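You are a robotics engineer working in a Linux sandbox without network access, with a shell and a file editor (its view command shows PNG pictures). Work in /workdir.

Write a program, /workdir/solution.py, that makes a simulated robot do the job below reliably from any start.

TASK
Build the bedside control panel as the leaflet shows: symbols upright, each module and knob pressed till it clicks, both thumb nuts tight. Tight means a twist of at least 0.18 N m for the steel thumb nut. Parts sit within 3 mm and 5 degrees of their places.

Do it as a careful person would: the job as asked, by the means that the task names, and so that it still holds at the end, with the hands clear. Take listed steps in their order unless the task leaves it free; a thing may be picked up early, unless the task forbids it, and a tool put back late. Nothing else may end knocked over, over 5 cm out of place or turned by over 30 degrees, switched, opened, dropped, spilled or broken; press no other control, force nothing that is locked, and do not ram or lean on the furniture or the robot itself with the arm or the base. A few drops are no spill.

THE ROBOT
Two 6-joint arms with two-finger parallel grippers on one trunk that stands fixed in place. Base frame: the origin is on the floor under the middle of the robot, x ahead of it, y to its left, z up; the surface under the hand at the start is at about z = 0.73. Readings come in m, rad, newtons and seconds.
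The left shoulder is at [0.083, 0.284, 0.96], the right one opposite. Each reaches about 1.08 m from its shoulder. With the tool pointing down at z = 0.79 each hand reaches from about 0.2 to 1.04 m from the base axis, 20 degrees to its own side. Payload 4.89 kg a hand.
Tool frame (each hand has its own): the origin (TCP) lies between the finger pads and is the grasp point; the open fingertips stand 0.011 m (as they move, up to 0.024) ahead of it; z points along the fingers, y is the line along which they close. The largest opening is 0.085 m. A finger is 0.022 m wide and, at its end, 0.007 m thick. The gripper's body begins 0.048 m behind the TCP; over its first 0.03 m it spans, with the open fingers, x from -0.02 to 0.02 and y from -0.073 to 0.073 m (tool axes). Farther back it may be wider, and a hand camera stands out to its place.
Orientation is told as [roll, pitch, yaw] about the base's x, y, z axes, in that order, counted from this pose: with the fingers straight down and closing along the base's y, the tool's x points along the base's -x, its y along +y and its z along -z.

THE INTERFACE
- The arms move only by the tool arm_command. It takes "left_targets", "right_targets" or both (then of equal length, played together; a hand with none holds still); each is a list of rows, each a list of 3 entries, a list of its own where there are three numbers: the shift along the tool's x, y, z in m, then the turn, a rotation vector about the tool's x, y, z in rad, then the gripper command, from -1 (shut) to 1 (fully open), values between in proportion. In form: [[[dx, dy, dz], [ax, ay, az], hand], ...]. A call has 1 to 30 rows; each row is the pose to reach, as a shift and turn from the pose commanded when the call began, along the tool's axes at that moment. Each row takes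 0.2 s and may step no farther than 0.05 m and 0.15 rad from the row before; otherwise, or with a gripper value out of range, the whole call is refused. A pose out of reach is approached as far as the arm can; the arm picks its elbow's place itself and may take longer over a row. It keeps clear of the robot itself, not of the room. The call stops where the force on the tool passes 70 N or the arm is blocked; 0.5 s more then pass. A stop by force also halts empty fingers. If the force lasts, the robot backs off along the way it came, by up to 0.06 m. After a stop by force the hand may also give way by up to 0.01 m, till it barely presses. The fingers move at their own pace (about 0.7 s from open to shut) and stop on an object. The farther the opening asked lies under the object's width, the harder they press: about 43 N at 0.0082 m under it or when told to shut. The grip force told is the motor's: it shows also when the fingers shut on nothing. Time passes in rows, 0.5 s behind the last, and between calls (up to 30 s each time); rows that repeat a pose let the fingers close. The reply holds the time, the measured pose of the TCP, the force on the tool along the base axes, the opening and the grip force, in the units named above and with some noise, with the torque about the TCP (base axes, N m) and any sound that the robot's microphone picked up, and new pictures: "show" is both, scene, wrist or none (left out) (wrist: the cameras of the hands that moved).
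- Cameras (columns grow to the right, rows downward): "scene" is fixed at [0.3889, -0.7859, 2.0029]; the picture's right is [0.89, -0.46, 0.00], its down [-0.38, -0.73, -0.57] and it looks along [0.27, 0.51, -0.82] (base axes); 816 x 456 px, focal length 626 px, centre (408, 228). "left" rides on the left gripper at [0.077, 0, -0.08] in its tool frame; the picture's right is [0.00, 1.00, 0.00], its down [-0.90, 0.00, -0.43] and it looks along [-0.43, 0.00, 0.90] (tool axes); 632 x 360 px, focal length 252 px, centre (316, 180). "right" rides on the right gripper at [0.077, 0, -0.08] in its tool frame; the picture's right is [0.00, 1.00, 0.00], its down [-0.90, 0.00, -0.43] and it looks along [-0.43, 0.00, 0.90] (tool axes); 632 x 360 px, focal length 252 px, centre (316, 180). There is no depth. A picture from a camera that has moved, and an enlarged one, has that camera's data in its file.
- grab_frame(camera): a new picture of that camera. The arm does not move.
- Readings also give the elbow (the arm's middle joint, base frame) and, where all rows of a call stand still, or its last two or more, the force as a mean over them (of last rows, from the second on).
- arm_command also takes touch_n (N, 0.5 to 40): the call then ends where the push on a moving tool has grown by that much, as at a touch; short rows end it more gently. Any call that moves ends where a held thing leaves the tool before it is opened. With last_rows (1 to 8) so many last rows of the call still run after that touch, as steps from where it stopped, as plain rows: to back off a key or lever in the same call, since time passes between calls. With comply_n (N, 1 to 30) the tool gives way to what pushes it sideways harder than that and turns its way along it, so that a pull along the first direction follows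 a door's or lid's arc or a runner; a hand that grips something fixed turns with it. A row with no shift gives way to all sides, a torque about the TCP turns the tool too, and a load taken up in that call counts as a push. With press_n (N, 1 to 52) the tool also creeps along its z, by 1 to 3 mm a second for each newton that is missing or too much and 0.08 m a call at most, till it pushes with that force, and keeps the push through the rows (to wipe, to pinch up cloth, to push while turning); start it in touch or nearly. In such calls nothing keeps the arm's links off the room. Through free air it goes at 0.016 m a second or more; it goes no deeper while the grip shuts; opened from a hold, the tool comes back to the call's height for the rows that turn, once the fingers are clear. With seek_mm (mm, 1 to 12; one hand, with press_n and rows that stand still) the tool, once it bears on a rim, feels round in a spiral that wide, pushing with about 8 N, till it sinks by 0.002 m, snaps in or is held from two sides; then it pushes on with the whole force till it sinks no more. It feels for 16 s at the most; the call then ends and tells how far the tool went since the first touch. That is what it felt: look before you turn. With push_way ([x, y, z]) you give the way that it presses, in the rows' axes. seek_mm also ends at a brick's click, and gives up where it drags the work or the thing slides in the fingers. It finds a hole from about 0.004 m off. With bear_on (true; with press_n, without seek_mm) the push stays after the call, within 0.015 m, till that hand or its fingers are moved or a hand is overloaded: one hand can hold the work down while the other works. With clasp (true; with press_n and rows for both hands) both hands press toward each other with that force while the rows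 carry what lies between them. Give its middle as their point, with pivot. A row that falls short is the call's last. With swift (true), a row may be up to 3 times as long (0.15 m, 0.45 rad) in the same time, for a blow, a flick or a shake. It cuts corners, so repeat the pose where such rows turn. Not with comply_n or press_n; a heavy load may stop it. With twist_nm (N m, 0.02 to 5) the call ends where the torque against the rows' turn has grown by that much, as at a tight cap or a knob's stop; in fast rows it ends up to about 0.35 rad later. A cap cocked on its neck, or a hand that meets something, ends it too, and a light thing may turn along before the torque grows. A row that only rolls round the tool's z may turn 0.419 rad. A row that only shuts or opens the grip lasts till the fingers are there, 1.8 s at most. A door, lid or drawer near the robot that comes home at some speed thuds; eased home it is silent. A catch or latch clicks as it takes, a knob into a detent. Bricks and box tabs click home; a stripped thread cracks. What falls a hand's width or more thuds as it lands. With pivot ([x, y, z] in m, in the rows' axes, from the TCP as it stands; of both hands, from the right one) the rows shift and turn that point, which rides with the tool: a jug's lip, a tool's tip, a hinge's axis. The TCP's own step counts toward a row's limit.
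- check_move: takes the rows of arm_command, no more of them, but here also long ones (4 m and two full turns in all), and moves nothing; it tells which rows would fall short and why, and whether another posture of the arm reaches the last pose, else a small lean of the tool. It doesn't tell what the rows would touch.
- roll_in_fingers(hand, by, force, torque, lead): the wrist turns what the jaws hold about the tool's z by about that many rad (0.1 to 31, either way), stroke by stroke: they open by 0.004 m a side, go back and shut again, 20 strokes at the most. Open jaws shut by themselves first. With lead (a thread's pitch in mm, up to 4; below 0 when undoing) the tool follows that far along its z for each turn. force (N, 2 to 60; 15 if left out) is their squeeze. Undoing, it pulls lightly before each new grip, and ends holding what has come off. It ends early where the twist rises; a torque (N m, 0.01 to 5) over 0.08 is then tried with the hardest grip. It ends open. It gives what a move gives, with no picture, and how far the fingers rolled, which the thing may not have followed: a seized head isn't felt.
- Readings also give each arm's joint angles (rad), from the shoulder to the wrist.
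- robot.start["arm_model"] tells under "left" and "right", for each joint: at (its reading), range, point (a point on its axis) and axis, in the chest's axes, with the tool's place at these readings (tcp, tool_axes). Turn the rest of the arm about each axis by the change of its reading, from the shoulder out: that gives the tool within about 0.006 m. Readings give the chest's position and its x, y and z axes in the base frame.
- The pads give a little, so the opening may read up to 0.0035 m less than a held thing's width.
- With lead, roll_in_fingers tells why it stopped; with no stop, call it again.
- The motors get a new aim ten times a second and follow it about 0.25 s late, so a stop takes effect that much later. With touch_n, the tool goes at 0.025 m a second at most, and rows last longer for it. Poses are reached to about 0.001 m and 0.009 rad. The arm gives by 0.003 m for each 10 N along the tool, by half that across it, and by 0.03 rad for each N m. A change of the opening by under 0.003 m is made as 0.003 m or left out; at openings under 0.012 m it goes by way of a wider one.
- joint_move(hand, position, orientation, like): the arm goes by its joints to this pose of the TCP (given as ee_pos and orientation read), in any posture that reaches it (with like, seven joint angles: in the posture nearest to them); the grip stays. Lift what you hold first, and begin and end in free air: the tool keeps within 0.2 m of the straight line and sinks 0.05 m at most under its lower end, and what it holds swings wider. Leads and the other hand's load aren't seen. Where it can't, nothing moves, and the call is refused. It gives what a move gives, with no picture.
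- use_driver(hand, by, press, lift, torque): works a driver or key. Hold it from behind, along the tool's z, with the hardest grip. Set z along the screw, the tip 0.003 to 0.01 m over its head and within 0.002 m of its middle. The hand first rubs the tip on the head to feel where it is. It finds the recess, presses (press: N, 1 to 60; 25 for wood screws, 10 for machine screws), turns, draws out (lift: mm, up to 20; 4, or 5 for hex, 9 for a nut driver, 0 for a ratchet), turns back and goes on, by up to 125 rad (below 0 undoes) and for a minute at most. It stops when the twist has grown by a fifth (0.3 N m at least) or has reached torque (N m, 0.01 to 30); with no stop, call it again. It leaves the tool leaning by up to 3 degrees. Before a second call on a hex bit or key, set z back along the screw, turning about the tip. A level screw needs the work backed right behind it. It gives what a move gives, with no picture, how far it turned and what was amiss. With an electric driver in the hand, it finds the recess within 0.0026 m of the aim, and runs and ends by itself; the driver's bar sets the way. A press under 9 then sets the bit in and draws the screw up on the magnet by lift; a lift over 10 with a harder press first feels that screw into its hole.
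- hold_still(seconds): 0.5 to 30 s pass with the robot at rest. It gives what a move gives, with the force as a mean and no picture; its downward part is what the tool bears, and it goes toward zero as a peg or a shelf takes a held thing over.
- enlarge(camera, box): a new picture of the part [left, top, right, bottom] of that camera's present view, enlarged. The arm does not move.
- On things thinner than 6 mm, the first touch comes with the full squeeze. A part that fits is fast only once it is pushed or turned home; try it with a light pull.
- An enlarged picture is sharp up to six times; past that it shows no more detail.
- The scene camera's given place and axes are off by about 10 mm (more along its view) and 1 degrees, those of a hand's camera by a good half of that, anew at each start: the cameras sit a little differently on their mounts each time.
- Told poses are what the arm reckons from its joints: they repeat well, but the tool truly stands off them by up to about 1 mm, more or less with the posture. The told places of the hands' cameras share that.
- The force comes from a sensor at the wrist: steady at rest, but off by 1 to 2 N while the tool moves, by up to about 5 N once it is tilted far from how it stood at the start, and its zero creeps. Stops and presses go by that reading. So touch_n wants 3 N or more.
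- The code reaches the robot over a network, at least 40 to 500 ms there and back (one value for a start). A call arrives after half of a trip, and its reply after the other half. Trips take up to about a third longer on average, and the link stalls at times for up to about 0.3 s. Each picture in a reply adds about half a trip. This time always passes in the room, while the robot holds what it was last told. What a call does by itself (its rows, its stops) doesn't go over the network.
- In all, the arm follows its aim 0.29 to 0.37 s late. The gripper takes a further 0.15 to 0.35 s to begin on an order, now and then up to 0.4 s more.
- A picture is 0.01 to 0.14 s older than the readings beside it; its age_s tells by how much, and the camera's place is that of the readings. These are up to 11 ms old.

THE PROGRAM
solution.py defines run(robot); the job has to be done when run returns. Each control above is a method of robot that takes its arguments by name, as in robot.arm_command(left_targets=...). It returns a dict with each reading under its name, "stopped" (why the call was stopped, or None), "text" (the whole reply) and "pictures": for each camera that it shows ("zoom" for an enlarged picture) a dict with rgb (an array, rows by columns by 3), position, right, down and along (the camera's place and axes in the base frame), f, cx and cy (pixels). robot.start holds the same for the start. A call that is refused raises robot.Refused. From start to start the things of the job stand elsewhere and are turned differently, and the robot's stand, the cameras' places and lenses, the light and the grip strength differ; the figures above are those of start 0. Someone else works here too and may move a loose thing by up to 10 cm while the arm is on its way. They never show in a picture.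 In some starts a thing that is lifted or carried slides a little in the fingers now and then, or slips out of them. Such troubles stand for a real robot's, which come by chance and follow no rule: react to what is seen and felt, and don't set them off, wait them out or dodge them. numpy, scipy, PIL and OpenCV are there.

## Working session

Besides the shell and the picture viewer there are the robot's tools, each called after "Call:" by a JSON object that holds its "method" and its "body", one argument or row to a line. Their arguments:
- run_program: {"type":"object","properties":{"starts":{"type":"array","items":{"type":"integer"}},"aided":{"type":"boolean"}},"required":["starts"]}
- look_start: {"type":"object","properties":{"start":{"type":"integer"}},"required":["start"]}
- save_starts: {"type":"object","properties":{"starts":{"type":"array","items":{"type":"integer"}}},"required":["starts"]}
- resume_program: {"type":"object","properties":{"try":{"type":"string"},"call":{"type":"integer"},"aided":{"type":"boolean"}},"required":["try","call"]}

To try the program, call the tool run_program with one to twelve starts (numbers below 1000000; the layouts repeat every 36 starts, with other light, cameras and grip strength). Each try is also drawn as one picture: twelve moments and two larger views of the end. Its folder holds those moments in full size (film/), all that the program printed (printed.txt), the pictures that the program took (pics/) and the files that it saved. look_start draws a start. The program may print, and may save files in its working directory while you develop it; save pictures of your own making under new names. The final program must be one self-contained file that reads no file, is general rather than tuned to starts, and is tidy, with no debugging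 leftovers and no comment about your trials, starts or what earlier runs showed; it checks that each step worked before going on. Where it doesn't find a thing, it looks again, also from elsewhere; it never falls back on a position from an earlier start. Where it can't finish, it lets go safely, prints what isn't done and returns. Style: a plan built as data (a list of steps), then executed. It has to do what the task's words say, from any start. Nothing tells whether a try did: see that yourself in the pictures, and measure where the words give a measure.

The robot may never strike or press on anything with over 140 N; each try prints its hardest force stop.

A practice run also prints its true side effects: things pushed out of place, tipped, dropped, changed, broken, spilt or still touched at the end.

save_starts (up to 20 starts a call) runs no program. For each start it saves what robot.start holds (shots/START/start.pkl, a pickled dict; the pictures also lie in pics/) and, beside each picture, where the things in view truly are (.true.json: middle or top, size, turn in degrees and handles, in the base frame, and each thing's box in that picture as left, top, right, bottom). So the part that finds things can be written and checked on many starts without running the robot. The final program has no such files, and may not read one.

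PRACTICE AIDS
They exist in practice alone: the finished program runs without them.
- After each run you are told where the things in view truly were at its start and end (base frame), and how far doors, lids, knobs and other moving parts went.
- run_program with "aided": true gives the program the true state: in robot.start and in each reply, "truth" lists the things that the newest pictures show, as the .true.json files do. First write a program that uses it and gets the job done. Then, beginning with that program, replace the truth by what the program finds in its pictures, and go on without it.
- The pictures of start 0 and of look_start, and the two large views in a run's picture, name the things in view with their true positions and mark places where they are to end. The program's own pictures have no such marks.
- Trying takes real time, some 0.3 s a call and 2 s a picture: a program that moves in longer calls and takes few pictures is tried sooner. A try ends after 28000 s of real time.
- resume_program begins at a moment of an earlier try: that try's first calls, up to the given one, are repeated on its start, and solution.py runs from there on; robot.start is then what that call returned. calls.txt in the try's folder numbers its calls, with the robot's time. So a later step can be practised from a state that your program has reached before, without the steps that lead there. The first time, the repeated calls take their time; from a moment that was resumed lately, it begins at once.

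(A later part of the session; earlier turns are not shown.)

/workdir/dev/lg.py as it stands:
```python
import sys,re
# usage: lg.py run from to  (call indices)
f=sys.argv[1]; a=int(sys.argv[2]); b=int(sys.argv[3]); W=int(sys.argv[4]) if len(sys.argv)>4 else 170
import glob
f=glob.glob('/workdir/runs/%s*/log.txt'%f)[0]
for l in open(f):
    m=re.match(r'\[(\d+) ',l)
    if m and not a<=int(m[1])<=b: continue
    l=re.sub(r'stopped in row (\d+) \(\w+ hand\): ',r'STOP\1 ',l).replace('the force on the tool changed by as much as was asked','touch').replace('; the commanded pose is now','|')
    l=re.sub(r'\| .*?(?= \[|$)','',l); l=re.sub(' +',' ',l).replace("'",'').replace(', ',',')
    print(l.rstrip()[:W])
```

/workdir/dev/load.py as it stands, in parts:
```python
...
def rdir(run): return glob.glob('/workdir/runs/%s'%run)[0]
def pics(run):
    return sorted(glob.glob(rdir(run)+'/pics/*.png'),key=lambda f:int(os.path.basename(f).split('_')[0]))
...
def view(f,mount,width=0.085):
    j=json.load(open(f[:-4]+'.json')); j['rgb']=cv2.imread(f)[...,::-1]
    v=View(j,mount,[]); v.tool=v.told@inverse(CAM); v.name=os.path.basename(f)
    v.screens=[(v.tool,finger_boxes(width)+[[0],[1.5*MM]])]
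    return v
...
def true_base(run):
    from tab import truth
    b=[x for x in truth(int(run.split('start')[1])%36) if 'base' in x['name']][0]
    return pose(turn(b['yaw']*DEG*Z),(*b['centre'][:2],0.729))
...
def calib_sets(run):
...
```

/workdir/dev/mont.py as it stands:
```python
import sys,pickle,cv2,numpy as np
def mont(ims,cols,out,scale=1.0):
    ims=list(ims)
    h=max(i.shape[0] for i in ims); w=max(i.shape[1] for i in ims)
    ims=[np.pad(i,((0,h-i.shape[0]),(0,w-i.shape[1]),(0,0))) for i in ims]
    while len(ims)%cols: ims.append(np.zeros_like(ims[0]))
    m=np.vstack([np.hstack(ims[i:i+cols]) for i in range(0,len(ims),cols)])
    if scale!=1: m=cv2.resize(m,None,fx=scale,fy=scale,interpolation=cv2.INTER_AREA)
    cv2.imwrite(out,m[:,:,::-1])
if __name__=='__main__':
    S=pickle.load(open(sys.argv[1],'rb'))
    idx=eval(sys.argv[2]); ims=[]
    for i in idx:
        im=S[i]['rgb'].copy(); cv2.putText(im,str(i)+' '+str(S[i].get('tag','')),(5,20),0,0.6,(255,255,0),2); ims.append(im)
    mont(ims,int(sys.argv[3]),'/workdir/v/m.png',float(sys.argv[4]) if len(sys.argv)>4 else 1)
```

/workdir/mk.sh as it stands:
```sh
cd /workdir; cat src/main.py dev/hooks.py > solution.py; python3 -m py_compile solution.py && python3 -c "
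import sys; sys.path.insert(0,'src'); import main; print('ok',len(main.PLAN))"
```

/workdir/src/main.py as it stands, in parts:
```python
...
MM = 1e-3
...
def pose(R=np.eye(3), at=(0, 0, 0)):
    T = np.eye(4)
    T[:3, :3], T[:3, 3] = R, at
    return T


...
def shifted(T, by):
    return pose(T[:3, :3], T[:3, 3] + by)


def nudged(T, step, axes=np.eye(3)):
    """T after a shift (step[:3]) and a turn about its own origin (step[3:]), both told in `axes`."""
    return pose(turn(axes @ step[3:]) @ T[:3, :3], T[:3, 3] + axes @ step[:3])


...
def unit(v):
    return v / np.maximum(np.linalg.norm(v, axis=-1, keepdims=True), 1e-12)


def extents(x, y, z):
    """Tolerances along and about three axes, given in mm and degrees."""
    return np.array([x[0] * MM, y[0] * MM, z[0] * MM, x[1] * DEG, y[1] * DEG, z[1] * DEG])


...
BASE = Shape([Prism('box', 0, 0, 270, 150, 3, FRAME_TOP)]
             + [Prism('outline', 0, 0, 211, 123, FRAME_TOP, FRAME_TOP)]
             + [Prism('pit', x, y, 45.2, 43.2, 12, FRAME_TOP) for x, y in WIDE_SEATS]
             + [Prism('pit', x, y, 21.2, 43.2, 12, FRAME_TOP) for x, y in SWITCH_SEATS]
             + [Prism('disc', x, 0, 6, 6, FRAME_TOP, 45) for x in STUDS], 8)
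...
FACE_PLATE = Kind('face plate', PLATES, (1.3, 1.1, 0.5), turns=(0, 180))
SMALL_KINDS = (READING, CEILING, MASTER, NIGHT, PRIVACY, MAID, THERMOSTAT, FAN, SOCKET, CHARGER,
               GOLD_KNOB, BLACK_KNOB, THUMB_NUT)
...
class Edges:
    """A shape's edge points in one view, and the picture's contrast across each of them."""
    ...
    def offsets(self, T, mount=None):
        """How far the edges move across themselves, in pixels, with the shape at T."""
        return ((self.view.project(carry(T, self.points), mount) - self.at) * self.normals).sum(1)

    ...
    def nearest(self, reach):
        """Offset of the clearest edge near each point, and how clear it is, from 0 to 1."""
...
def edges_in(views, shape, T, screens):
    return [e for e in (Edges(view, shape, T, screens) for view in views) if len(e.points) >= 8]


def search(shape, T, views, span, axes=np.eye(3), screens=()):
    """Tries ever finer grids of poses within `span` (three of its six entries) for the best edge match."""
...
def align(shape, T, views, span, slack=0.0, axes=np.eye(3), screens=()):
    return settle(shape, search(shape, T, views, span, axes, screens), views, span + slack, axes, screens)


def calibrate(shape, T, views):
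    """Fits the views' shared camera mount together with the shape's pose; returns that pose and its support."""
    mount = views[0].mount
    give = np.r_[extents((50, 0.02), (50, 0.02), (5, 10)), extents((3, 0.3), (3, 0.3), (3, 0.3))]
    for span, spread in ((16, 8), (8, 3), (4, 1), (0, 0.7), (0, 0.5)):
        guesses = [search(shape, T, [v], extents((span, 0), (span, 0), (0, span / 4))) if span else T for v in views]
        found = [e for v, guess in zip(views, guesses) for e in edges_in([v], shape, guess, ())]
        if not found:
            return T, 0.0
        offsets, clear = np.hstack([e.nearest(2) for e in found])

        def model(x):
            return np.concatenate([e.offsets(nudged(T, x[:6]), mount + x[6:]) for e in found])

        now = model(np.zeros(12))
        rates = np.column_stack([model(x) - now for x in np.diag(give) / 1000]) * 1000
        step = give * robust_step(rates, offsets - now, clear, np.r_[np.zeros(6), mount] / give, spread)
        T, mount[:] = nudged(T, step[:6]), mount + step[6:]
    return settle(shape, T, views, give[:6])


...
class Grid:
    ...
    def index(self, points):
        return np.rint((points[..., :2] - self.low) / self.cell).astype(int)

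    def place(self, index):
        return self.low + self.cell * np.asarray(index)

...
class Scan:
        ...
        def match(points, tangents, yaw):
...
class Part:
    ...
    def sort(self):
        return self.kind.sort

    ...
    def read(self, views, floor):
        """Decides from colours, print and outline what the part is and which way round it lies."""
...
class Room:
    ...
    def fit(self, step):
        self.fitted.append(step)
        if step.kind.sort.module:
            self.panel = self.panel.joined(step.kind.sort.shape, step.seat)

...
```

```bash
cd /workdir; python3 - <<'E'
s=open('src/main.py').read()
i=s.index('def calibrate('); j=s.index('        offsets, clear = np.hstack([e.nearest(2) for e in found])\n\n        def model')
s=s[:i]+'''def pin_down(shape, T, view):
    """Fits a big shape in a single view, whose camera may sit well off its told place."""
    ray = unit(T[:3, 3] - view.told[:3, 3])
    fits = [align(shape, shifted(T, ray * depth * MM), [view], extents((20, 0), (20, 0), (0, 4)), extents((0, 1), (0, 1), (5, 0)))
            for depth in range(-16, 17, 4)]
    return max(fits, key=lambda fit: fit[1])


def calibrate(shape, T, views):
    """Fits the views' shared camera mount together with the shape's pose; returns that pose and its support."""
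    pinned = [(view, own) for view in views for own, support in [pin_down(shape, T, view)] if support > 0.7]
    if len(pinned) < 3:
        return T, 0.0
    mount = views[0].mount
    give = np.r_[extents((50, 0.02), (50, 0.02), (5, 10)), extents((3, 0.3), (3, 0.3), (3, 0.3))]
    found = [Edges(view, shape, own) for view, own in pinned]
    for spread in (20, 6, 2, 1, 0.7, 0.5):
        if spread < 1:
            found = edges_in(views, shape, T, ()) or found
'''+s[j:]
open('src/main.py','w').write(s)
E
cat > dev/t8.py <<'E'
from load import *
rng=np.random.default_rng(0)
for run in ['021_start%d'%n for n in (1,22,32,35,26,2,16)]:
    for fs in calib_sets(run)[:4]:
        o=[]
        for k in range(2):
            m=rng.normal(size=6)*[.002,.002,.002,.004,.004,.004]*k; vs=[view(f,m) for f in fs]
            T=nudged(true_base(run),rng.normal(size=6)*[.004,.004,.002,0,0,.015])
            T,s=calibrate(BASE,T,vs); o.append('%.2f'%s)
        print(run,vs[0].name,len(fs),o,((T[:3,3]-true_base(run)[:3,3])*1000).round(1),(m*1000).round(1))
E
python3 dev/t8.py
```

```text
021_start1 047_left.png 5 ['0.96', '0.96'] [ 1.   0.2 -0. ] [-0.3  5.6  3.4  4.5 -2.1 -8. ]
021_start1 064_right.png 5 ['0.94', '0.94'] [0.6 0.  0.3] [ 2.3  4.5 15.8 -3.   7.  -3.9]
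021_start1 120_left.png 5 ['0.95', '0.95'] [ 0.9  0.1 -0.2] [ -0.5   5.5   3.4   4.4  -1.2 -11.6]
021_start1 134_right.png 5 ['0.94', '0.94'] [0.5 0.2 0.1] [ 2.6  4.4 16.1 -3.2  5.6 -2.3]
021_start22 046_left.png 5 ['0.94', '0.94'] [-0.4 -0.2  0. ] [-3.5  2.3 -2.3  3.7  2.  -4.5]
021_start22 062_right.png 5 ['0.92', '0.92'] [-0.9  0.2 -0.7] [ 0.5 -1.9  7.3 -5.1  7.3  3.3]
021_start32 045_left.png 5 ['0.95', '0.95'] [-0.1  0.6  0.6] [-5.   2.8  4.5 -1.3 -2.1 10.7]
021_start32 101_left.png 5 ['0.95', '0.95'] [-0.1  0.5  0.3] [-5.3  2.7  4.7 -1.3 -1.   7. ]
021_start32 153_left.png 5 ['0.95', '0.95'] [-0.   0.6  0.4] [-5.3  2.8  4.7 -1.1 -1.5  9.6]
021_start32 167_right.png 5 ['0.94', '0.94'] [ 0.2 -0.8 -0.3] [-2.2 -5.  -6.  -6.6  7.  -3.9]
021_start35 045_left.png 5 ['0.94', '0.94'] [ 0.8 -0.3 -0. ] [-2.9  0.3  4.8 -0.3 -1.5 -8.7]
021_start35 060_right.png 5 ['0.93', '0.93'] [-0.4 -0.5 -1.4] [-1.2  2.2 10.1 18.3  0.5  2.1]
021_start26 045_left.png 5 ['0.97', '0.97'] [0.1 0.5 0.1] [-0.7  1.4 -6.7 -5.   3.4  3.1]
021_start26 102_left.png 5 ['0.97', '0.97'] [0.  0.6 0.5] [-0.5  1.7 -7.1 -4.6  3.2  3.1]
021_start26 155_left.png 5 ['0.97', '0.97'] [0.1 0.6 0.2] [-0.5  1.4 -6.9 -5.1  3.   3.6]
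021_start26 206_left.png 5 ['0.96', '0.96'] [-0.   0.5  0.1] [-0.7  1.5 -6.7 -4.9  4.1  1.4]
021_start2 045_left.png 5 ['0.91', '0.92'] [-0.2 -1.8  0.5] [  1.9   5.  -10.1  15.    3.9   3.9]
021_start2 062_right.png 5 ['0.92', '0.91'] [ 0.1 -1.  -0.1] [-3.4  0.8 -3.6 15.4  6.4  6.4]
021_start16 047_left.png 5 ['0.95', '0.95'] [-0.2 -0.3 -0.1] [-4.  -3.4  3.2 -5.9  9.5 -1.9]
021_start16 062_right.png 5 ['0.00', '0.95'] [-0.   0.4 -0.7] [  0.6  -1.6 -22.7   1.    3.9  -5.7]
021_start16 120_left.png 5 ['0.95', '0.95'] [-0.3 -0.2 -0.4] [-3.9 -3.3  3.5 -5.4  8.4 -1.3]
021_start16 134_right.png 5 ['0.94', '0.95'] [ 0.   0.7 -0.4] [  0.4  -1.3 -23.1   1.1   4.3  -6.8]
```

```bash
cd /workdir; sed -i 's/for depth in range(-16, 17, 4)\]/for depth in range(-40, 41, 4)]/; s/extents((3, 0.3), (3, 0.3), (3, 0.3))\]/extents((3, 0.4), (3, 0.4), (8, 0.4))]/' src/main.py; cat > dev/t9.py <<'E'
from load import *
from scipy.optimize import least_squares
for run in ['021_start%d'%n for n in (1,22,35,26,2,16)]:
    for fs in calib_sets(run)[:2]:
        m=np.zeros(6); vs=[view(f,m) for f in fs]
        T,s=calibrate(BASE,true_base(run),vs)
        es=edges_in(vs,BASE,T,()); off,cl=np.hstack([e.nearest(2) for e in es]); f0=vs[0].focal
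        def res(x):
            for v in vs: v.focal=f0*(1+x[12])
            return np.r_[(np.concatenate([e.offsets(nudged(T,x[:6]),m+x[6:12]) for e in es])-off)*np.sqrt(cl), x[3:5]*2000]
        r=least_squares(res,np.zeros(13),loss='cauchy',f_scale=0.5,x_scale=1e-3)
        print(run,vs[0].name,'%.2f'%s,(m*1000).round(1),'df %.2f%%'%(r.x[12]*100),(r.x[6:12]*1000).round(1),'dz %.1f'%(r.x[2]*1000), 'cost %.0f -> %.0f'%(0.5*np.sum(0.25*np.log1p(res(np.zeros(13))**2/0.25)),r.cost))
E
python3 dev/t9.py; grep "measure_load" runs/021_start35/log.txt | tail -42 | head -24 | sed 's/  */ /g' | cut -c1-100
```

```text
021_start1 047_left.png 0.96 [-0.3  5.6  3.3  4.5 -1.9 -8.7] df 0.05% [-0.1 -0.  -0.1 -0.   0.4 -0.7] dz -0.1 cost 92 -> 91
021_start1 064_right.png 0.94 [ 2.2  4.5 15.8 -3.   7.3 -4.3] df -0.45% [-0.   0.1  0.7  0.5  0.1 -0.5] dz 0.0 cost 103 -> 101
021_start22 046_left.png 0.94 [-3.5  2.3 -2.3  3.7  2.2 -4.9] df 0.03% [-0.1  0.  -0.1  0.1  0.3 -0.6] dz -0.1 cost 92 -> 91
021_start22 062_right.png 0.92 [ 0.5 -1.9  7.3 -5.1  7.3  3.5] df -0.54% [ 0.   0.2  0.9  0.6 -0.1  0.1] dz 0.1 cost 111 -> 108
021_start35 045_left.png 0.94 [-2.9  0.4  4.8 -0.3 -1.3 -9.4] df -0.30% [-0.1  0.1  0.5  0.3  0.5 -1. ] dz -0.1 cost 142 -> 139
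021_start35 060_right.png 0.93 [-1.2  2.2 10.1 18.4  0.5  2.3] df 0.04% [-0.   0.1 -0.1  0.7  0.2 -0.3] dz -0.1 cost 96 -> 95
021_start26 045_left.png 0.97 [-0.7  1.4 -6.7 -5.   3.5  3.1] df -0.04% [-0.   0.   0.1  0.  -0.   0.2] dz -0.0 cost 73 -> 73
021_start26 102_left.png 0.97 [-0.5  1.7 -7.1 -4.6  3.2  3.1] df 0.04% [-0.  -0.  -0.1 -0.1  0.1  0. ] dz -0.0 cost 78 -> 78
021_start2 045_left.png 0.91 [  1.9   5.  -10.1  15.2   3.9   3.8] df -0.49% [ 0.   0.2  0.9  0.9 -0.1  0.5] dz 0.1 cost 89 -> 87
021_start2 062_right.png 0.91 [-3.4  0.8 -3.6 15.5  6.4  6.7] df 0.46% [ 0.  -0.  -0.9 -0.3 -0.1  0.1] dz -0.3 cost 131 -> 127
021_start16 047_left.png 0.95 [-4.1 -3.4  3.2 -5.9  9.7 -2.1] df 0.19% [-0.1 -0.1 -0.3 -0.3  0.5 -0.5] dz -0.1 cost 75 -> 74
021_start16 062_right.png 0.95 [  0.5  -1.6 -22.7   1.    4.1  -6.2] df -0.58% [-0.   0.2  1.1  0.7  0.1 -0. ] dz 0.1 cost 78 -> 75
[565 1035] measure_load SWITCH sup 0.66 d [ 1.1 -0. -0.5] w [ 0.1 -3.6 -0.4] (0.5238 -0.0248 0.8123)
[579 1059] measure_load SWITCH sup 0.41 d [ 1.6 0. -0.5] w [ 0.2 0.2 -0.3] (0.8064 -0.0465 0.8121)
[579 1059] measure_load SWITCH sup 0.51 d [ 4.5 0. -3.1] w [ 0.1 5.6 -0.5] (0.8035 -0.0462 0.8147)
[579 1059] measure_load SWITCH sup 0.44 d [-3.2 -0. -5.4] w [ 0.2 46.3 -0.2] (0.8111 -0.0470 0.8171)
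[581 1062] measure_load SWITCH sup 0.57 d [0.8 0. 0.2] w [ 0.2 -1.7 -0.6] (0.5240 -0.0253 0.8127)
[581 1062] measure_load SWITCH sup 0.62 d [ 1.8 0.3 -0.9] w [ 0.2 -4.2 -0.5] (0.5230 -0.0248 0.8138)
[595 1086] measure_load SWITCH sup 0.45 d [ 1. 0. -0.3] w [ 0.3 -1.1 -0.6] (0.8063 -0.0454 0.8121)
[595 1086] measure_load SWITCH sup 0.48 d [ 4.8 -0.1 -3.3] w [-0.2 7.3 0. ] (0.8025 -0.0450 0.8151)
[595 1086] measure_load SWITCH sup 0.41 d [-6.7 0. -2.9] w [-0.1 46.5 0.1] (0.8140 -0.0462 0.8148)
[597 1088] measure_load SWITCH sup 0.59 d [ 1.9 0. -0.7] w [ 0.2 -3.6 -0.5] (0.5240 -0.0244 0.8129)
[597 1088] measure_load SWITCH sup 0.60 d [ 3.8 -0.3 -3.7] w [ 0.3 -4.5 -0.4] (0.5221 -0.0244 0.8158
[611 1112] measure_load SWITCH sup 0.51 d [1.2 0. 0.1] w [ 0.1 -1.1 -0.2] (0.8069 -0.0442 0.8110)
[611 1112] measure_load SWITCH sup 0.53 d [ 4.7 -0. -3.1] w [ 0. 6. -0.3] (0.8033 -0.0439 0.8141)
[611 1112] measure_load SWITCH sup 0.52 d [-6.9 -0. -1.4] w [-0. 29.2 -0.2] (0.8149 -0.0451 0.8125)
[613 1115] measure_load SWITCH sup 0.58 d [ 0.7 -0. 0.3] w [ 0. -1.1 -0.3] (0.5241 -0.0258 0.8133)
[613 1115] measure_load SWITCH sup 0.61 d [ 1.8 0.3 -0.9] w [ 0.1 -3.6 -0.2] (0.5230 -0.0254 0.8145)
[627 1138] measure_load SWITCH sup 0.51 d [1.6 0. 0.1] w [ 0.1 -0.9 -0.4] (0.8068 -0.0444 0.8114)
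[627 1138] measure_load SWITCH sup 0.56 d [ 5.5 -0. -3.5] w [ 0.1 6.5 -0.3] (0.8028 -0.0441 0.8149)
[627 1138] measure_load SWITCH sup 0.39 d [-1.1 0. -8.8] w [ 0.1 41.2 -0.2] (0.8094 -0.0447 0.8202)
[629 1141] measure_load SWITCH sup 0.62 d [ 1.1 -0.1 -0. ] w [ 0.1 -0.9 -0.4] (0.5233 -0.0251 0.8126
[643 1166] measure_load SWITCH sup 0.37 d [ 2.7 -0. -1.4] w [ 0.2 0.2 -0.3] (0.8051 -0.0463 0.8120)
[643 1166] measure_load SWITCH sup 0.54 d [ 4.7 0.1 -3.1] w [ 0.1 6.1 -0.2] (0.8031 -0.0460 0.8138)
[643 1166] measure_load SWITCH sup 0.51 d [-6.8 -0.1 -1.8] w [ 0.2 28.2 -0.2] (0.8146 -0.0474 0.8125
[645 1169] measure_load SWITCH sup 0.63 d [ 0.4 -0.8 0.5] w [ 0.1 -1.4 -0.3] (0.5240 -0.0269 0.8123)
```

```bash
cd /workdir; grep "measure_load" runs/021_start35/log.txt | head -22 | sed 's/  */ /g' | cut -c1-70 | awk '{print $1,$4,$6}' | tr '\n' ';'; echo; grep "measure_load" runs/021_start22/log.txt | grep "PLATE\|KNOB" | sed 's/  */ /g' | cut -c1-90;  grep -n "TROUBLE" runs/021_start35/log.txt | head -13 | cut -c1-110; cat > dev/fm.py <<'E'
import sys,glob,cv2
sys.path.insert(0,'/workdir/dev')
from mont import mont
ims=[]
for n in sys.argv[3:]:
    if '_start' in n: d='/workdir/runs/'+n; continue
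    k=0
    if '.' in n and n[0].isdigit(): n,k=n.split('.'); k=int(k)
    fs=sorted(glob.glob(d+'/f%04d_*.jpg'%int(n)),key=lambda f:int(f.split('_')[-1][:-4]))[k:k+1] if n.isdigit() else sorted(glob.glob(d+'/'+n))
    for f in fs: ims.append(cv2.resize(cv2.imread(f)[...,::-1],(632,360)))
mont(ims,int(sys.argv[1]),'/workdir/v/m.png',float(sys.argv[2]))
E
```

```text
[66 DIAL 0.69;[78 DIAL 0.59;[78 DIAL 0.60;[94 WIDE 0.58;[94 WIDE 0.50;[94 WIDE 0.66;[108 WIDE 0.59;[108 WIDE 0.68;[151 WIDE 0.71;[407 DIAL 0.51;[407 DIAL 0.50;[407 DIAL 0.56;[418 DIAL 0.43;[418 DIAL 0.44;[418 DIAL 0.43;[420 DIAL 0.47;[420 DIAL 0.47;[420 DIAL 0.38;[434 DIAL 0.47;[434 DIAL 0.48;[434 DIAL 0.62;[449 SWITCH 0.84;
[377 832] measure_load PLATE sup 0.65 d [ 1. -0.5 -0.6] w [ 0.1 1.1 -0.1] (0.6776 -0.0664 
[383 858] measure_load PLATE sup 0.76 d [-0.1 -0.3 0.3] w [ 0.2 -0.8 -0.7] (0.3990 0.1749 
[397 884] measure_load PLATE sup 0.45 d [-1.4 0.2 1. ] w [ 0.2 -1.1 0.3] (0.6810 -0.0686 0
[397 884] measure_load PLATE sup 0.55 d [ 1.2 -0.5 -2.9] w [-0.6 1.6 0.4] (0.6804 -0.0659 
[397 884] measure_load PLATE sup 0.43 d [-1.4 0.1 1. ] w [ 0.1 -1.1 0.3] (0.6810 -0.0686 0
[399 888] measure_load PLATE sup 0.43 d [ 0.4 -0.2 0.8] w [ 0.1 -1.7 0.5] (0.3998 0.1755 0
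[399 888] measure_load PLATE sup 0.43 d [-1.5 0.2 1.6] w [-0.1 -1.3 0.2] (0.4002 0.1736 0.
[399 888] measure_load PLATE sup 0.47 d [-3.4 -0.3 1.4] w [-0.4 0.5 -0.6] (0.3997 0.1717 0
[413 914] measure_load PLATE sup 0.34 d [ 1. -0.2 -0.1] w [-0.6 -1.3 0.2] (0.6798 -0.0668 
[413 914] measure_load PLATE sup 0.51 d [-0.3 -0.5 7.2] w [-0.2 -2.3 0.4] (0.6795 -0.0681 
[413 914] measure_load PLATE sup 0.54 d [-0.1 -0. 10.5] w [-0.4 0.1 0. ] (0.6800 -0.0679 0
[415 917] measure_load PLATE sup 0.37 d [ 0.6 -0.2 -1.6] w [ 0.1 -1.2 -0. ] (0.3999 0.1771
[415 917] measure_load PLATE sup 0.70 d [ 1.4 -0.6 6.8] w [-0.3 -0.8 -0.3] (0.3995 0.1779 
[429 944] measure_load PLATE sup 0.75 d [-0.2 -0.5 0.3] w [ 0.2 0.6 -0.4] (0.6791 -0.0689 
[600 1340] measure_load KNOB sup 0.47 d [ 0. -0.2 1.8] w [0. 2.1 0. ] (0.7088 0.0100 0.804
[600 1340] measure_load KNOB sup 0.47 d [-0.8 -0.3 3.4] w [0.1 3. 0. ] (0.7084 0.0092 0.80
[600 1340] measure_load KNOB sup 0.50 d [-0.9 -0.3 3.4] w [0.1 2.9 0. ] (0.7084 0.0092 0.8
[602 1343] measure_load KNOB sup 0.36 d [-1.1 -0.1 2.7] w [-0.1 0.4 -0. ] (0.5001 -0.0507 
[602 1343] measure_load KNOB sup 0.42 d [-1.6 -0.3 3.8] w [-0. 1.5 -0. ] (0.4997 -0.0512 0
[602 1343] measure_load KNOB sup 0.51 d [-1.8 -0.1 5.2] w [ -0. -13.3 0. ] (0.4998 -0.0514
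[616 1369] measure_load KNOB sup 0.78 d [ 0.9 -0.2 -0.4] w [0. 1.3 0. ] (0.7112 0.0065 0.8
[632 1398] measure_load KNOB sup 0.75 d [-0.9 -0.4 0.7] w [-0. -1.4 0. ] (0.7156 -0.1448 0
140:[184 348] TROUBLE the fan speed module is not to be seen None
155:[210 390] TROUBLE the fan speed module is not to be seen None
170:[236 432] TROUBLE the fan speed module is not to be seen None
185:[262 473] TROUBLE the fan speed module is not to be seen None
200:[288 514] TROUBLE the fan speed module is not to be seen None
215:[314 556] TROUBLE the fan speed module is not to be seen None
230:[340 599] TROUBLE the fan speed module is not to be seen None
244:[366 642] TROUBLE the fan speed module is not to be seen None
261:[394 695] TROUBLE the fan speed module is no longer where it was (0.9618 -0.0842 0.7433)
274:[407 730] TROUBLE the fan speed module is not to be made out in the fingers None
289:[418 750] TROUBLE the fan speed module is not to be made out in the fingers None
293:[420 753] TROUBLE the fan speed module is not to be made out in the fingers None
375:[487 882] TROUBLE the ceiling light switch is not to be made out in the fingers None
```

```bash
cd /workdir; python3 dev/fm.py 3 0.9 021_start35 78 94 407 418 579 595 021_start22 377 397 413 429 600 602
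```

```text
(no output)
```

View /workdir/v/m.png

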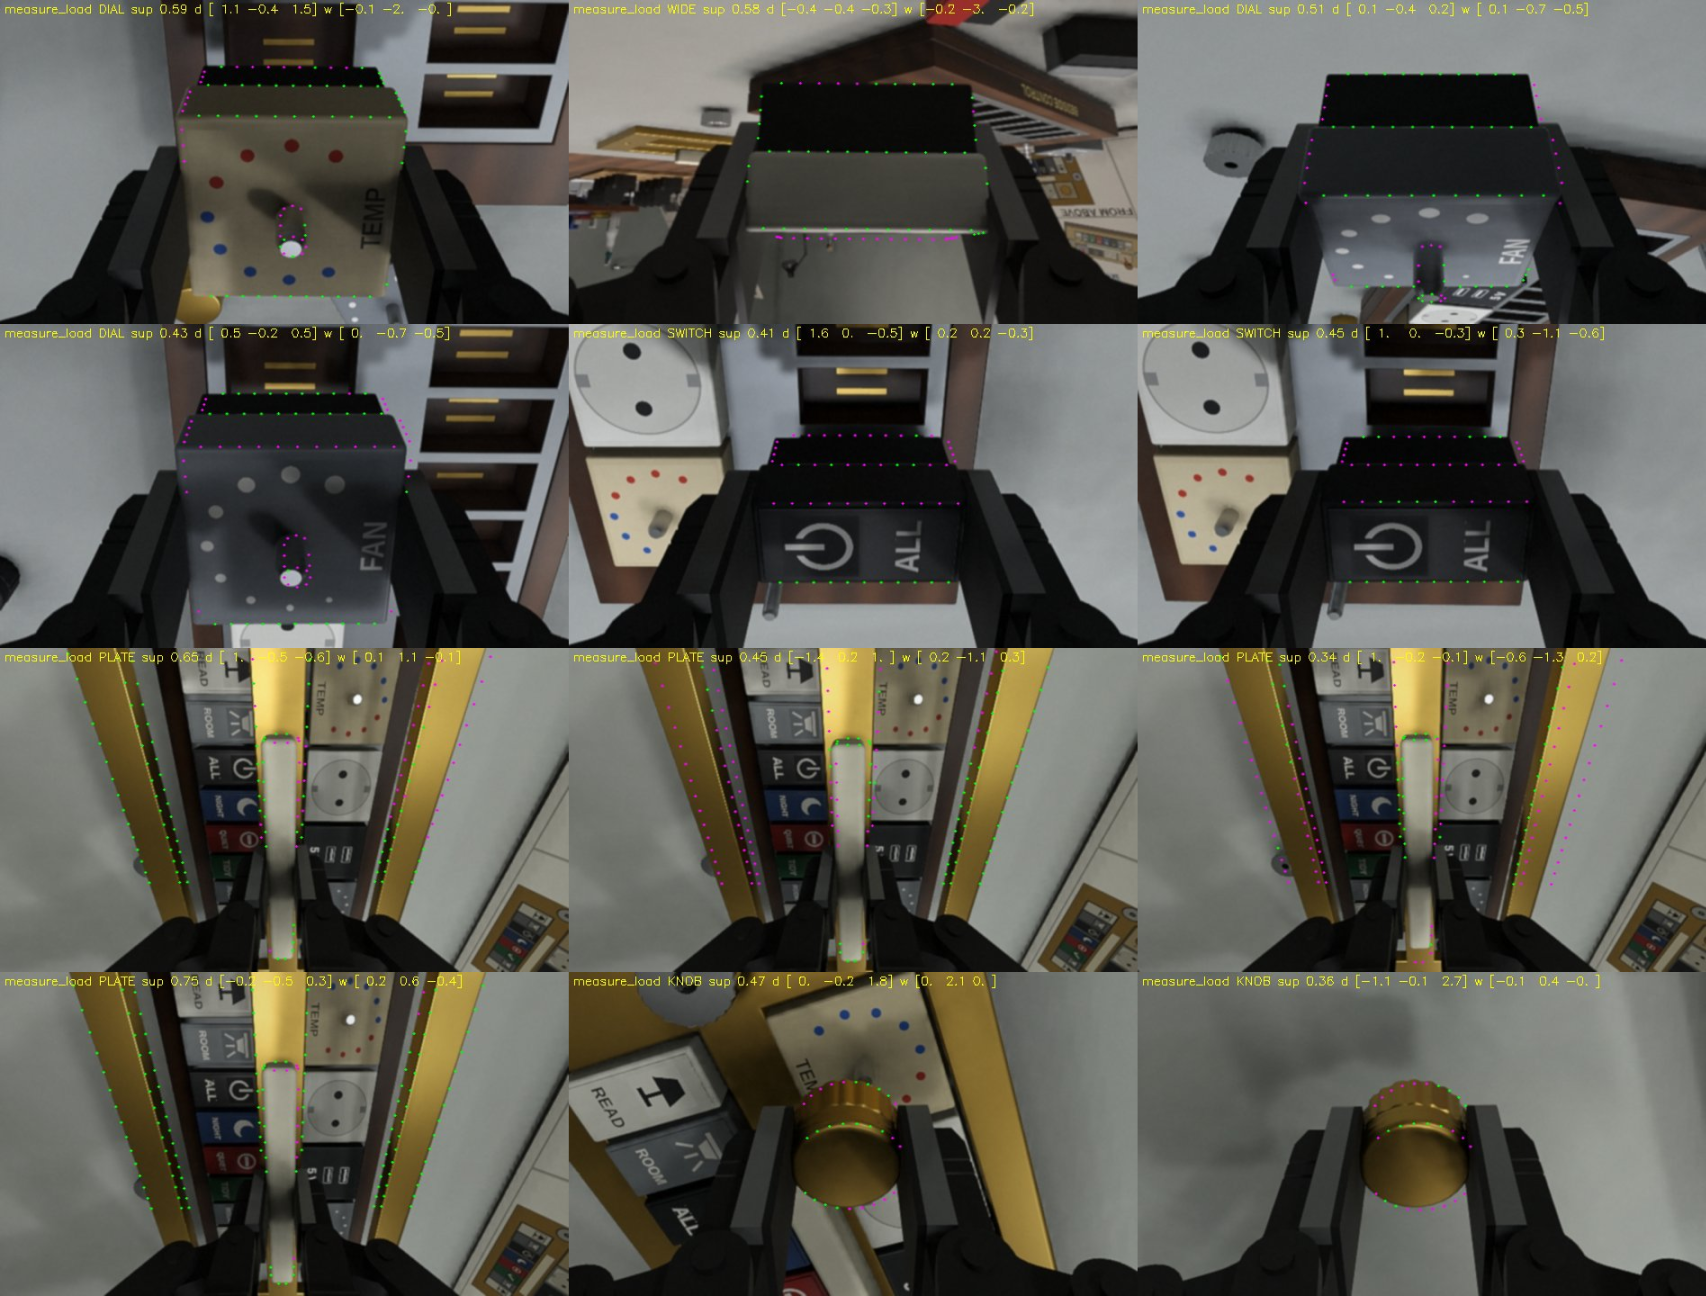

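```bash
cd /workdir; cat >> dev/load.py <<'E'
def call_pics(run):
    """call number -> picture file"""
    fs=[f for f in pics(run) if not os.path.basename(f).startswith('000_')]
    cs=[int(l.split()[0]) for l in open(rdir(run)+'/calls.txt') if l.strip().endswith(('enlarge','grab_frame'))]
    assert len(fs)==len(cs),(len(fs),len(cs))
    return dict(zip(cs,fs))
def nums(s): return np.array([float(x) for x in re.findall(r'-?\d+\.?\d*',s)])
def inhand(run):
    cp=call_pics(run); mounts={}; out=[]; last=None; k=0; cal=[]
    KN={k.name:k for k in (*SMALL_KINDS,FACE_PLATE)}
    for l in open(rdir(run)+'/log.txt'):
        m=re.match(r'\[(\d+) \d+\] +(.*)',l)
        if not m: continue
        n,t=int(m[1]),m[2]
        if t.startswith('calibrate'):
            side=cp[n].split('_')[-1][:-4]; mounts[side]=nums(re.search(r'\[(.*)\]',t)[1])/1000
        if t.startswith('picked'):
            g=re.match(r'picked (.*) (left|right) cost .* hold z \[(.*?)\] y \[(.*?)\]',t); kind=KN[g[1]]; side=g[2]
            z,y=unit(nums(g[3])),unit(nums(g[4])); y=unit(y-z*(y@z)); H=np.column_stack([np.cross(y,z),y,z])
        if t.startswith('measure_load') and n!=last:
            last=n; g=re.search(r'sup (\S+) d \[(.*?)\] w \[(.*?)\] \((.*)\)',t)
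            width=2*kind.sort.half[1] if kind.sort.round else 2*abs(y)@kind.sort.half
            v=view(cp[n],mounts[side],width); A=v.tool[:3,:3]
            T=pose(A@H.T,nums(g[4])-A@nums(g[2])/1000)
            wide=[view(cp[q],mounts[side],width) for q in (n-1,n+1) if q in cp and 'zoom' not in cp[q]]
            out.append(dict(run=run,n=n,kind=kind,v=v,T=T,A=A,old=float(g[1]),wide=wide[0] if wide else None))
    return out
E
cat > dev/t10.py <<'E'
from load import *
for run in ['017_start0','021_start1','021_start22','021_start32','021_start35','021_start2']:
    D=inhand(run); v=D[3]['v']; g=v.pixels
    c=np.sqrt(((g[:,2:]-g[:,:-2])**2).mean(2))/2; lv=g.mean(2)[:,1:-1]
    print(run,len(D),sum(d['wide'] is not None for d in D),'noise',[round(float(np.median(c[(lv>a)&(lv<b)])),2) for a,b in ((0,25),(25,60),(60,120),(120,255))])
E
python3 dev/t10.py;  python3 dev/lg.py 021_start22 375 384 150; grep -n -B3 -A3 "70\b.*N\|passed\|blocked" runs/021_start22/log.txt | sed 's/  */ /g' | cut -c1-230 | head -20
```

```text
017_start0 30 17 noise [0.47, 0.56, 0.63, 0.5]
021_start1 30 17 noise [0.39, 0.47, 0.61, 0.38]
021_start22 34 21 noise [0.53, 0.69, 0.61, 0.53]
021_start32 32 20 noise [0.26, 0.35, 0.44, 0.27]
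021_start35 40 20 noise [0.41, 0.49, 0.54, 0.42]
021_start2 27 14 noise [0.32, 0.37, 0.68, 0.36]
[376 832] measure_base PANEL sup 0.83 d [ 1.3 -0.5 0.1] w [-0. -0. -0.1] (0.6809 -0.0679 0.7284)
[377 832] measure_load PLATE sup 0.65 d [ 1. -0.5 -0.6] w [ 0.1 1.1 -0.1] (0.6776 -0.0664 0.7977)
[378 836] r {touch_n: 6} [0.6818,-0.0681,0.8124] F [-0.8,0.3,-3.0] Tz 0.01 w 0.0129
[378 836] lower from [ 3.2 -0.9 -20.3] short 0.0 off [0.4 0.2] 0.1 deg
[379 839] r {touch_n: 5} [0.6818,-0.0684,0.7943] F [-0.5,1.1,-2.4] Tz -0.03 w 0.0129 STOP9 touch; the commanded pose now lies on the rows line,as far 
[379 839] lower from [ -0.4 -0.2 -26. ] short 7.9 off [ 0.4 -0.1] 0.1 deg
[380 853] r {press_n: 12,seek_mm: 3} [0.6803,-0.0698,0.7941] F [-1.0,1.0,-2.8] Tz 0.02 w 0.0133 STOP3 it sank and bears again,or is held from two side
[380 853] TROUBLE the face plate did not go down None
[383 858] measure_load PLATE sup 0.76 d [-0.1 -0.3 0.3] w [ 0.2 -0.8 -0.7] (0.3990 0.1749 0.7981)
[384 863] r {touch_n: 4} [0.4012,0.1753,0.7645] F [-0.2,0.5,-1.4] Tz 0.01 w 0.0129 STOP20 touch; the commanded pose now lies on the rows line,as far a
[384 863] lower from [ 0.9 -0.4 -73.8] short 4.8 off [0.5 1. ] 0.4 deg
257-[266 594] lower from [ -1.4 0.4 -51.8] short -0.4 off [-0.4 0.4] 0.3 deg
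258-[267 596] r {} [0.5238, -0.2746, 0.7674] F [-1.0, -0.1, 0.1] Tz -0.01 w 0.0444 
259-[268 598] picked privacy switch right cost 0.2 hold z [-0. -0. -1.] y [0. 1. 0.] up [0. 0. 1.]
260:[270 600] measure_base PANEL sup 0.88 d [-0.6 0.4 -0.1] w [0. 0. 0.5] (0.6809 -0.0674 0.7283)
261-[271 600] measure_load SWITCH sup 0.64 d [ 0.1 -0. 2.6] w [ 0.2 -1.4 -0.6] (0.6470 -0.0800 0.8105)
262-[271 600] print 0.42 [(0.46, 'maste', 0), (0.42, 'priva', 0)]
263-[272 605] r {'touch_n': 6} [0.6471, -0.0818, 0.7998] F [-0.7, 0.5, -0.1] Tz -0.01 w 0.0444 
--
477-[467 1034] r {} [0.6796, 0.0522, 0.7956] F [-0.5, 2.5, -1.6] Tz 0.0 w 0.0245 
478-[468 1039] r {'twist_nm': 0.15, 'press_n': 4} [0.6799, 0.0521, 0.7948] F [-2.8, -1.2, 6.3] Tz 0.02 w 0.0245 
479-[469 1041] r {} [0.6799, 0.0522, 0.7948] F [-0.2, 0.0, -0.1] Tz -0.01 w 0.0339 
480:[470 1044] r {} [0.679, 0.0541, 0.7929] F [1.2, -0.3, 1.3] Tz 0.02 w 0.0339 stopped in row 14 (right hand): the force on the tool passed its limit at 70 N (the readings are from after the stop); the commanded pose is now the m
481-[471 1047] r {'touch_n': 8} [0.6783, 0.0524, 0.7952] F [-0.8, 0.0, -0.9] Tz -0.02 w 0.0339 
482-[471 1047] lower from [ 0.8 -2. 2.8] short -0.5 off [-1.5 0.3] 0.1 deg
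483-[472 1049] r {} [0.6787, 0.0532, 0.7955] F [0.8, 2.2, -0.9] Tz -0.02 w 0.0248 
```

```bash
cd /workdir; grep -n "STEP screw\|TROUBLE" runs/021_start2/log.txt | cut -c1-100; n=$(grep "STEP screw" runs/021_start2/log.txt | head -1 | tr -d '[' | cut -d' ' -f1); python3 dev/lg.py 021_start2/ $n 700 130 2>/dev/null || python3 - <<E
import re
for l in open('runs/021_start2/log.txt'):
    m=re.match(r'\[(\d+) ',l)
    if m and int(m[1])>=$n and ('twist' in l or int(m[1])<$n+14 or 'STOP' in l or 'stopped' in l): print(re.sub(' +',' ',l).replace("'",'').rstrip()[:135])
E
```

```text
330:[335 668] TROUBLE the ceiling light switch is no longer where it was (0.5756 -0.1999 0.7406)
370:[372 744] TROUBLE no clear way for the left arm None
424:[423 834] STEP screw_on steel thumb nut cpu 36 mem 225
640:[636 1134] TROUBLE the work ends None
[423 834] sits PLATE sup 0.79 d [-0.6 0. -6.3] w [ 0. -0. 0.1] (0.6048 -0.0012 0.7552)
[423 834] STEP screw_on steel thumb nut cpu 36 mem 225
[425 841] inspect NUT sup 0.75 d [0. 0.6 0. ] w [0. 0. 0.] (0.9241 -0.1909 0.7359)
[425 841] read True steel thumb nut (0.9241 -0.1909 0.7359) up[0 0 1] sup 0.73 leg True [-1.1, 14.0]
[426 846] r {touch_n: 6} [0.924, -0.1905, 0.7549] F [0.6, -0.6, 0.0] Tz 0.04 w 0.0361
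[426 846] lower from [ -0.8 1.1 -67.9] short -0.3 off [-0.1 0.4] 0.2 deg
[427 847] r {} [0.924, -0.1905, 0.755] F [0.5, -0.5, 0.0] Tz 0.05 w 0.0241
[428 848] picked steel thumb nut right cost 2.3 hold z [-0. -0. -1.] y [-0.3 0.9 0. ] up [0. 0. 1.]
[430 851] measure_base PANEL sup 0.76 d [-0.1 -1.1 0.4] w [ 0. -0. -0.2] (0.6053 -0.0024 0.7293)
[431 851] measure_load NUT sup 0.91 d [-1.3 -0.1 0.1] w [ 0. -0.3 -0. ] (0.4870 -0.0164 0.8047)
[432 854] r {touch_n: 6} [0.486, -0.0179, 0.8047] F [0.0, -0.3, -0.5] Tz 0.04 w 0.0241
[432 854] lower from [ -0.6 -1. -19.4] short -0.0 off [0.8 0.1] 0.3 deg
[433 856] r {touch_n: 4} [0.4852, -0.0178, 0.7957] F [0.7, 0.0, -2.8] Tz 0.04 w 0.0241 stopped in row 6 (right hand): the force on the 
[433 856] lower from [ -0.8 -0.1 -15. ] short 6.0 off [0. 0.2] 0.2 deg
[434 858] r {twist_nm: 0.15, press_n: 4} [0.4866, -0.0168, 0.7952] F [2.9, 3.3, 2.2] Tz 0.05 w 0.0241
[435 860] r {} [0.4866, -0.0168, 0.7953] F [-0.2, -0.6, -0.1] Tz 0.03 w 0.0339
[439 871] r {twist_nm: 0.15, press_n: 4} [0.4862, -0.0173, 0.7955] F [-0.7, -0.4, 4.6] Tz 0.05 w 0.0241
[444 886] r {twist_nm: 0.15} [0.4857, -0.0178, 0.7948] F [0.4, 0.4, -0.6] Tz 0.01 w 0.0241
[449 899] r {twist_nm: 0.15} [0.486, -0.0175, 0.7957] F [0.8, 0.1, 0.4] Tz 0.04 w 0.0241
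[454 911] r {twist_nm: 0.15} [0.4862, -0.0172, 0.7954] F [0.2, -0.4, -0.4] Tz 0.07 w 0.0241
[459 924] r {twist_nm: 0.15} [0.4863, -0.0172, 0.7956] F [-0.7, 4.3, -0.9] Tz 0.05 w 0.0241
[464 940] r {twist_nm: 0.15} [0.4861, -0.0175, 0.7955] F [0.1, -0.9, 0.1] Tz 0.07 w 0.0241
[465 943] r {twist_nm: 0.15} [0.4864, -0.0174, 0.7952] F [0.5, -0.6, -0.2] Tz 0.06 w 0.0241
[470 955] r {twist_nm: 0.15} [0.4859, -0.0177, 0.7961] F [0.2, -0.8, -0.6] Tz -0.1 w 0.0241 stopped in row 17 (right hand): the torque 
[487 973] r {twist_nm: 0.15} [0.486, -0.0177, 0.7958] F [-0.2, -0.5, -0.1] Tz 0.05 w 0.0249 stopped in row 6 (right hand): the torque g
[500 985] r {twist_nm: 0.15} [0.4857, -0.0174, 0.7957] F [-0.2, -0.4, -0.2] Tz -0.07 w 0.0241 stopped in row 3 (right hand): the torque
[514 999] r {twist_nm: 0.15} [0.4858, -0.0171, 0.7954] F [-0.4, -0.8, -0.3] Tz -0.01 w 0.0244 stopped in row 4 (right hand): the torque
[532 1021] r {twist_nm: 0.15} [0.4859, -0.0176, 0.7966] F [0.0, -0.2, -0.2] Tz -0.1 w 0.0241 stopped in row 3 (right hand): the torque 
[547 1036] r {twist_nm: 0.15} [0.4858, -0.0176, 0.7965] F [-0.1, -0.3, -0.6] Tz -0.02 w 0.0241 stopped in row 4 (right hand): the torqu
[561 1050] r {twist_nm: 0.15} [0.486, -0.017, 0.7962] F [0.2, -1.1, -0.7] Tz -0.03 w 0.0244 stopped in row 4 (right hand): the torque g
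[576 1064] r {twist_nm: 0.15} [0.4866, -0.0171, 0.7959] F [-0.7, -0.4, 0.2] Tz -0.01 w 0.0241 stopped in row 4 (right hand): the torque
[591 1079] r {twist_nm: 0.15} [0.4867, -0.0176, 0.7956] F [-0.4, -0.6, 0.0] Tz 0.04 w 0.0244 stopped in row 4 (right hand): the torque 
[606 1094] r {twist_nm: 0.15} [0.4861, -0.018, 0.7953] F [0.1, -0.6, -0.9] Tz -0.04 w 0.0241 stopped in row 4 (right hand): the torque 
[624 1116] r {twist_nm: 0.15} [0.4867, -0.0174, 0.7964] F [0.0, -0.9, -0.3] Tz -0.11 w 0.026 stopped in row 2 (right hand): the torque 
[636 1134] r {twist_nm: 0.15} [0.4861, -0.0174, 0.7956] F [-0.6, -1.0, -0.2] Tz 0.3 w 0.0255
```

```bash
cd /workdir; python3 dev/lg.py 021_start2 1 0 2>/dev/null; sed -i "s#glob.glob('/workdir/runs/%s\*/log.txt'%f)\[0\]#'/workdir/runs/%s/log.txt'%f#" dev/lg.py; python3 dev/lg.py 021_start2 470 514 200 | sed 's/r {} \[[^]]*\] F \[[^]]*\]//; s/ w 0.0/ w/' | cut -c1-30 | tr '\n' ' '; echo; for s in 1 22 32; do echo; echo $s;  grep -A22 "the torque grew" runs/021_start$s/log.txt | grep -o "^\[[0-9]*\|Tz [-0-9.]*\|torque grew" | tr '\n' ' ' | sed 's/Tz //g' | cut -c1-900; done
```

```text
[470 955] r {twist_nm: 0.15} [ [471 956]  Tz 0.21 w241 [472 957]  Tz 0.3 w241 [473 958]  Tz 0.33 w241 [474 959]  Tz 0.16 w241 [475 960]  Tz 0.36 w244 [476 961]  Tz 0.16 w244 [477 962]  Tz 0.41 w244 [478 963]  Tz 0.17 w244 [479 964]  Tz 0.37 w249 [480 965]  Tz 0.27 w249 [481 966]  Tz 0.33 w252 [482 967]  Tz 0.17 w252 [483 968]  Tz 0.34 w255 [484 969]  Tz 0.16 w255 [485 970]  Tz 0.28 w255 [486 971]  Tz 0.23 w26 [487 973] r {twist_nm: 0.15} [ [488 974]  Tz 0.38 w252 [489 975]  Tz 0.21 w252 [490 976]  Tz 0.31 w252 [491 977]  Tz 0.26 w252 [492 978]  Tz 0.3 w255 [493 979]  Tz 0.27 w255 [494 980]  Tz 0.25 w26 [495 980]  Tz 0.18 w26 [496 981]  Tz 0.17 w26 [497 982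]  Tz 0.14 w255 [498 983]  Tz 0.07 w252 [499 984]  Tz 0.05 w252 [500 985] r {twist_nm: 0.15} [ [501 986]  Tz 0.42 w244 [502 987]  Tz 0.26 w244 [503 988]  Tz 0.38 w249 [504 989]  Tz 0.22 w249 [505 990]  Tz 0.28 w252 [506 991]  Tz 0.32 w255 [507 992]  Tz 0.17 w255 [508 993]  Tz 0.28 w255 [509 994]  Tz 0.26 w26 [510 995]  Tz 0.22 w26 [511 996]  Tz 0.18 w26 [512 997]  Tz 0.14 w255 [513 998]  Tz 0.08 w255 [514 999] r {twist_nm: 0.15} [ 

1
[505 -0.14 torque grew [506 0.22 [507 0.26 [508 0.33 [509 0.13 [510 0.32 [511 0.16 [512 0.4 [513 0.2 [514 0.5 [515 0.29 [516 0.54 [517 0.24 [518 0.58 [519 0.28 [520 0.42 [521 0.28 [522 0.47 [523 0.12 torque grew [524 0.47 [525 0.31 [526 0.01 [528 [529 [529 [532 [532 [533 0.12 [533 [534 0.13 [535 [537 [538 0.14 [538 [539 0.14 [540 [542 [542 [543 0.02 [543 [544 0.01 [589 -0.16 torque grew [590 0.23 [591 0.27 [592 0.28 [593 0.4 [594 0.12 [595 0.41 [596 0.18 [597 0.46 [598 0.28 [599 0.54 [600 0.24 [601 0.57 [602 0.26 [603 0.45 [604 0.27 [605 0.41 [606 0.11 torque grew [607 0.51 [608 0.21 [609 0.44 [610 0.22 [611 0.41 [612 0.27 [613 0.37 [614 0.18 [615 0.33 [616 0.22 [617 0.26 [618 0.22 [619 0.17 [620 0.09 [621 0.04 [622 -0.19 torque grew [623 0.47 [624 0.24 [625 0.54 [626 0.29 [627 0.44 [628 0.22 [629 0.38 [630 0.19 [631 0.37 [632 0.2 [633 0.29 [634 0.26 [635 0.21 [636 0.14 [637 0.09 [638 -0

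22
[500 -0.18 torque grew [501 0.2 [502 0.28 [503 0.33 [504 0.11 [505 0.38 [506 0.09 [507 0.4 [508 0.22 [509 0.48 [510 0.17 [511 0.54 [512 0.26 [513 0.58 [514 -0.01 [516 -0.01 [516 [517 -0.13 [518 -0.51 torque grew [519 0.31 [520 0.12 [521 0.55 [522 0.31 [523 -0.01 [525 [526 [526 [529 [529 [530 0.0 [530 [531 0.0 [532 [534 [535 [535 [536 -0.01 [536 [537 0.0 [537 [538 0.0 [574 -0.18 torque grew [575 0.21 [576 0.26 [577 0.31 [578 0.13 [579 0.35 [580 0.15 [581 0.47 [582 0.16 [583 0.45 [584 0.26 [585 0.56 [586 0.19 [587 0.61 [588 0.31 [589 0.0 [591 [592 [592 [594 [594 [595 0.0 [595 

32
[577 -0.17 torque grew [578 0.19 [579 0.22 [580 0.27 [581 0.37 [582 0.11 [583 0.35 [584 0.17 [585 0.42 [586 0.19 [587 0.43 [588 0.26 [589 0.54 [590 0.26 [591 0.62 [592 0.31 [593 -0.01 [595 [596 [596 [598 [598 [599 -0.03 [643 -0.19 torque grew [644 0.18 [645 0.2 [646 0.29 [647 0.34 [648 0.16 [649 0.37 [650 0.16 [651 0.4 [652 0.23 [653 0.49 [654 0.25 [655 0.55 [656 0.26 [657 0.58 [658 0.32 [659 -0.03 [661 [662 [662 [664 [664 [665 -0.02 
```

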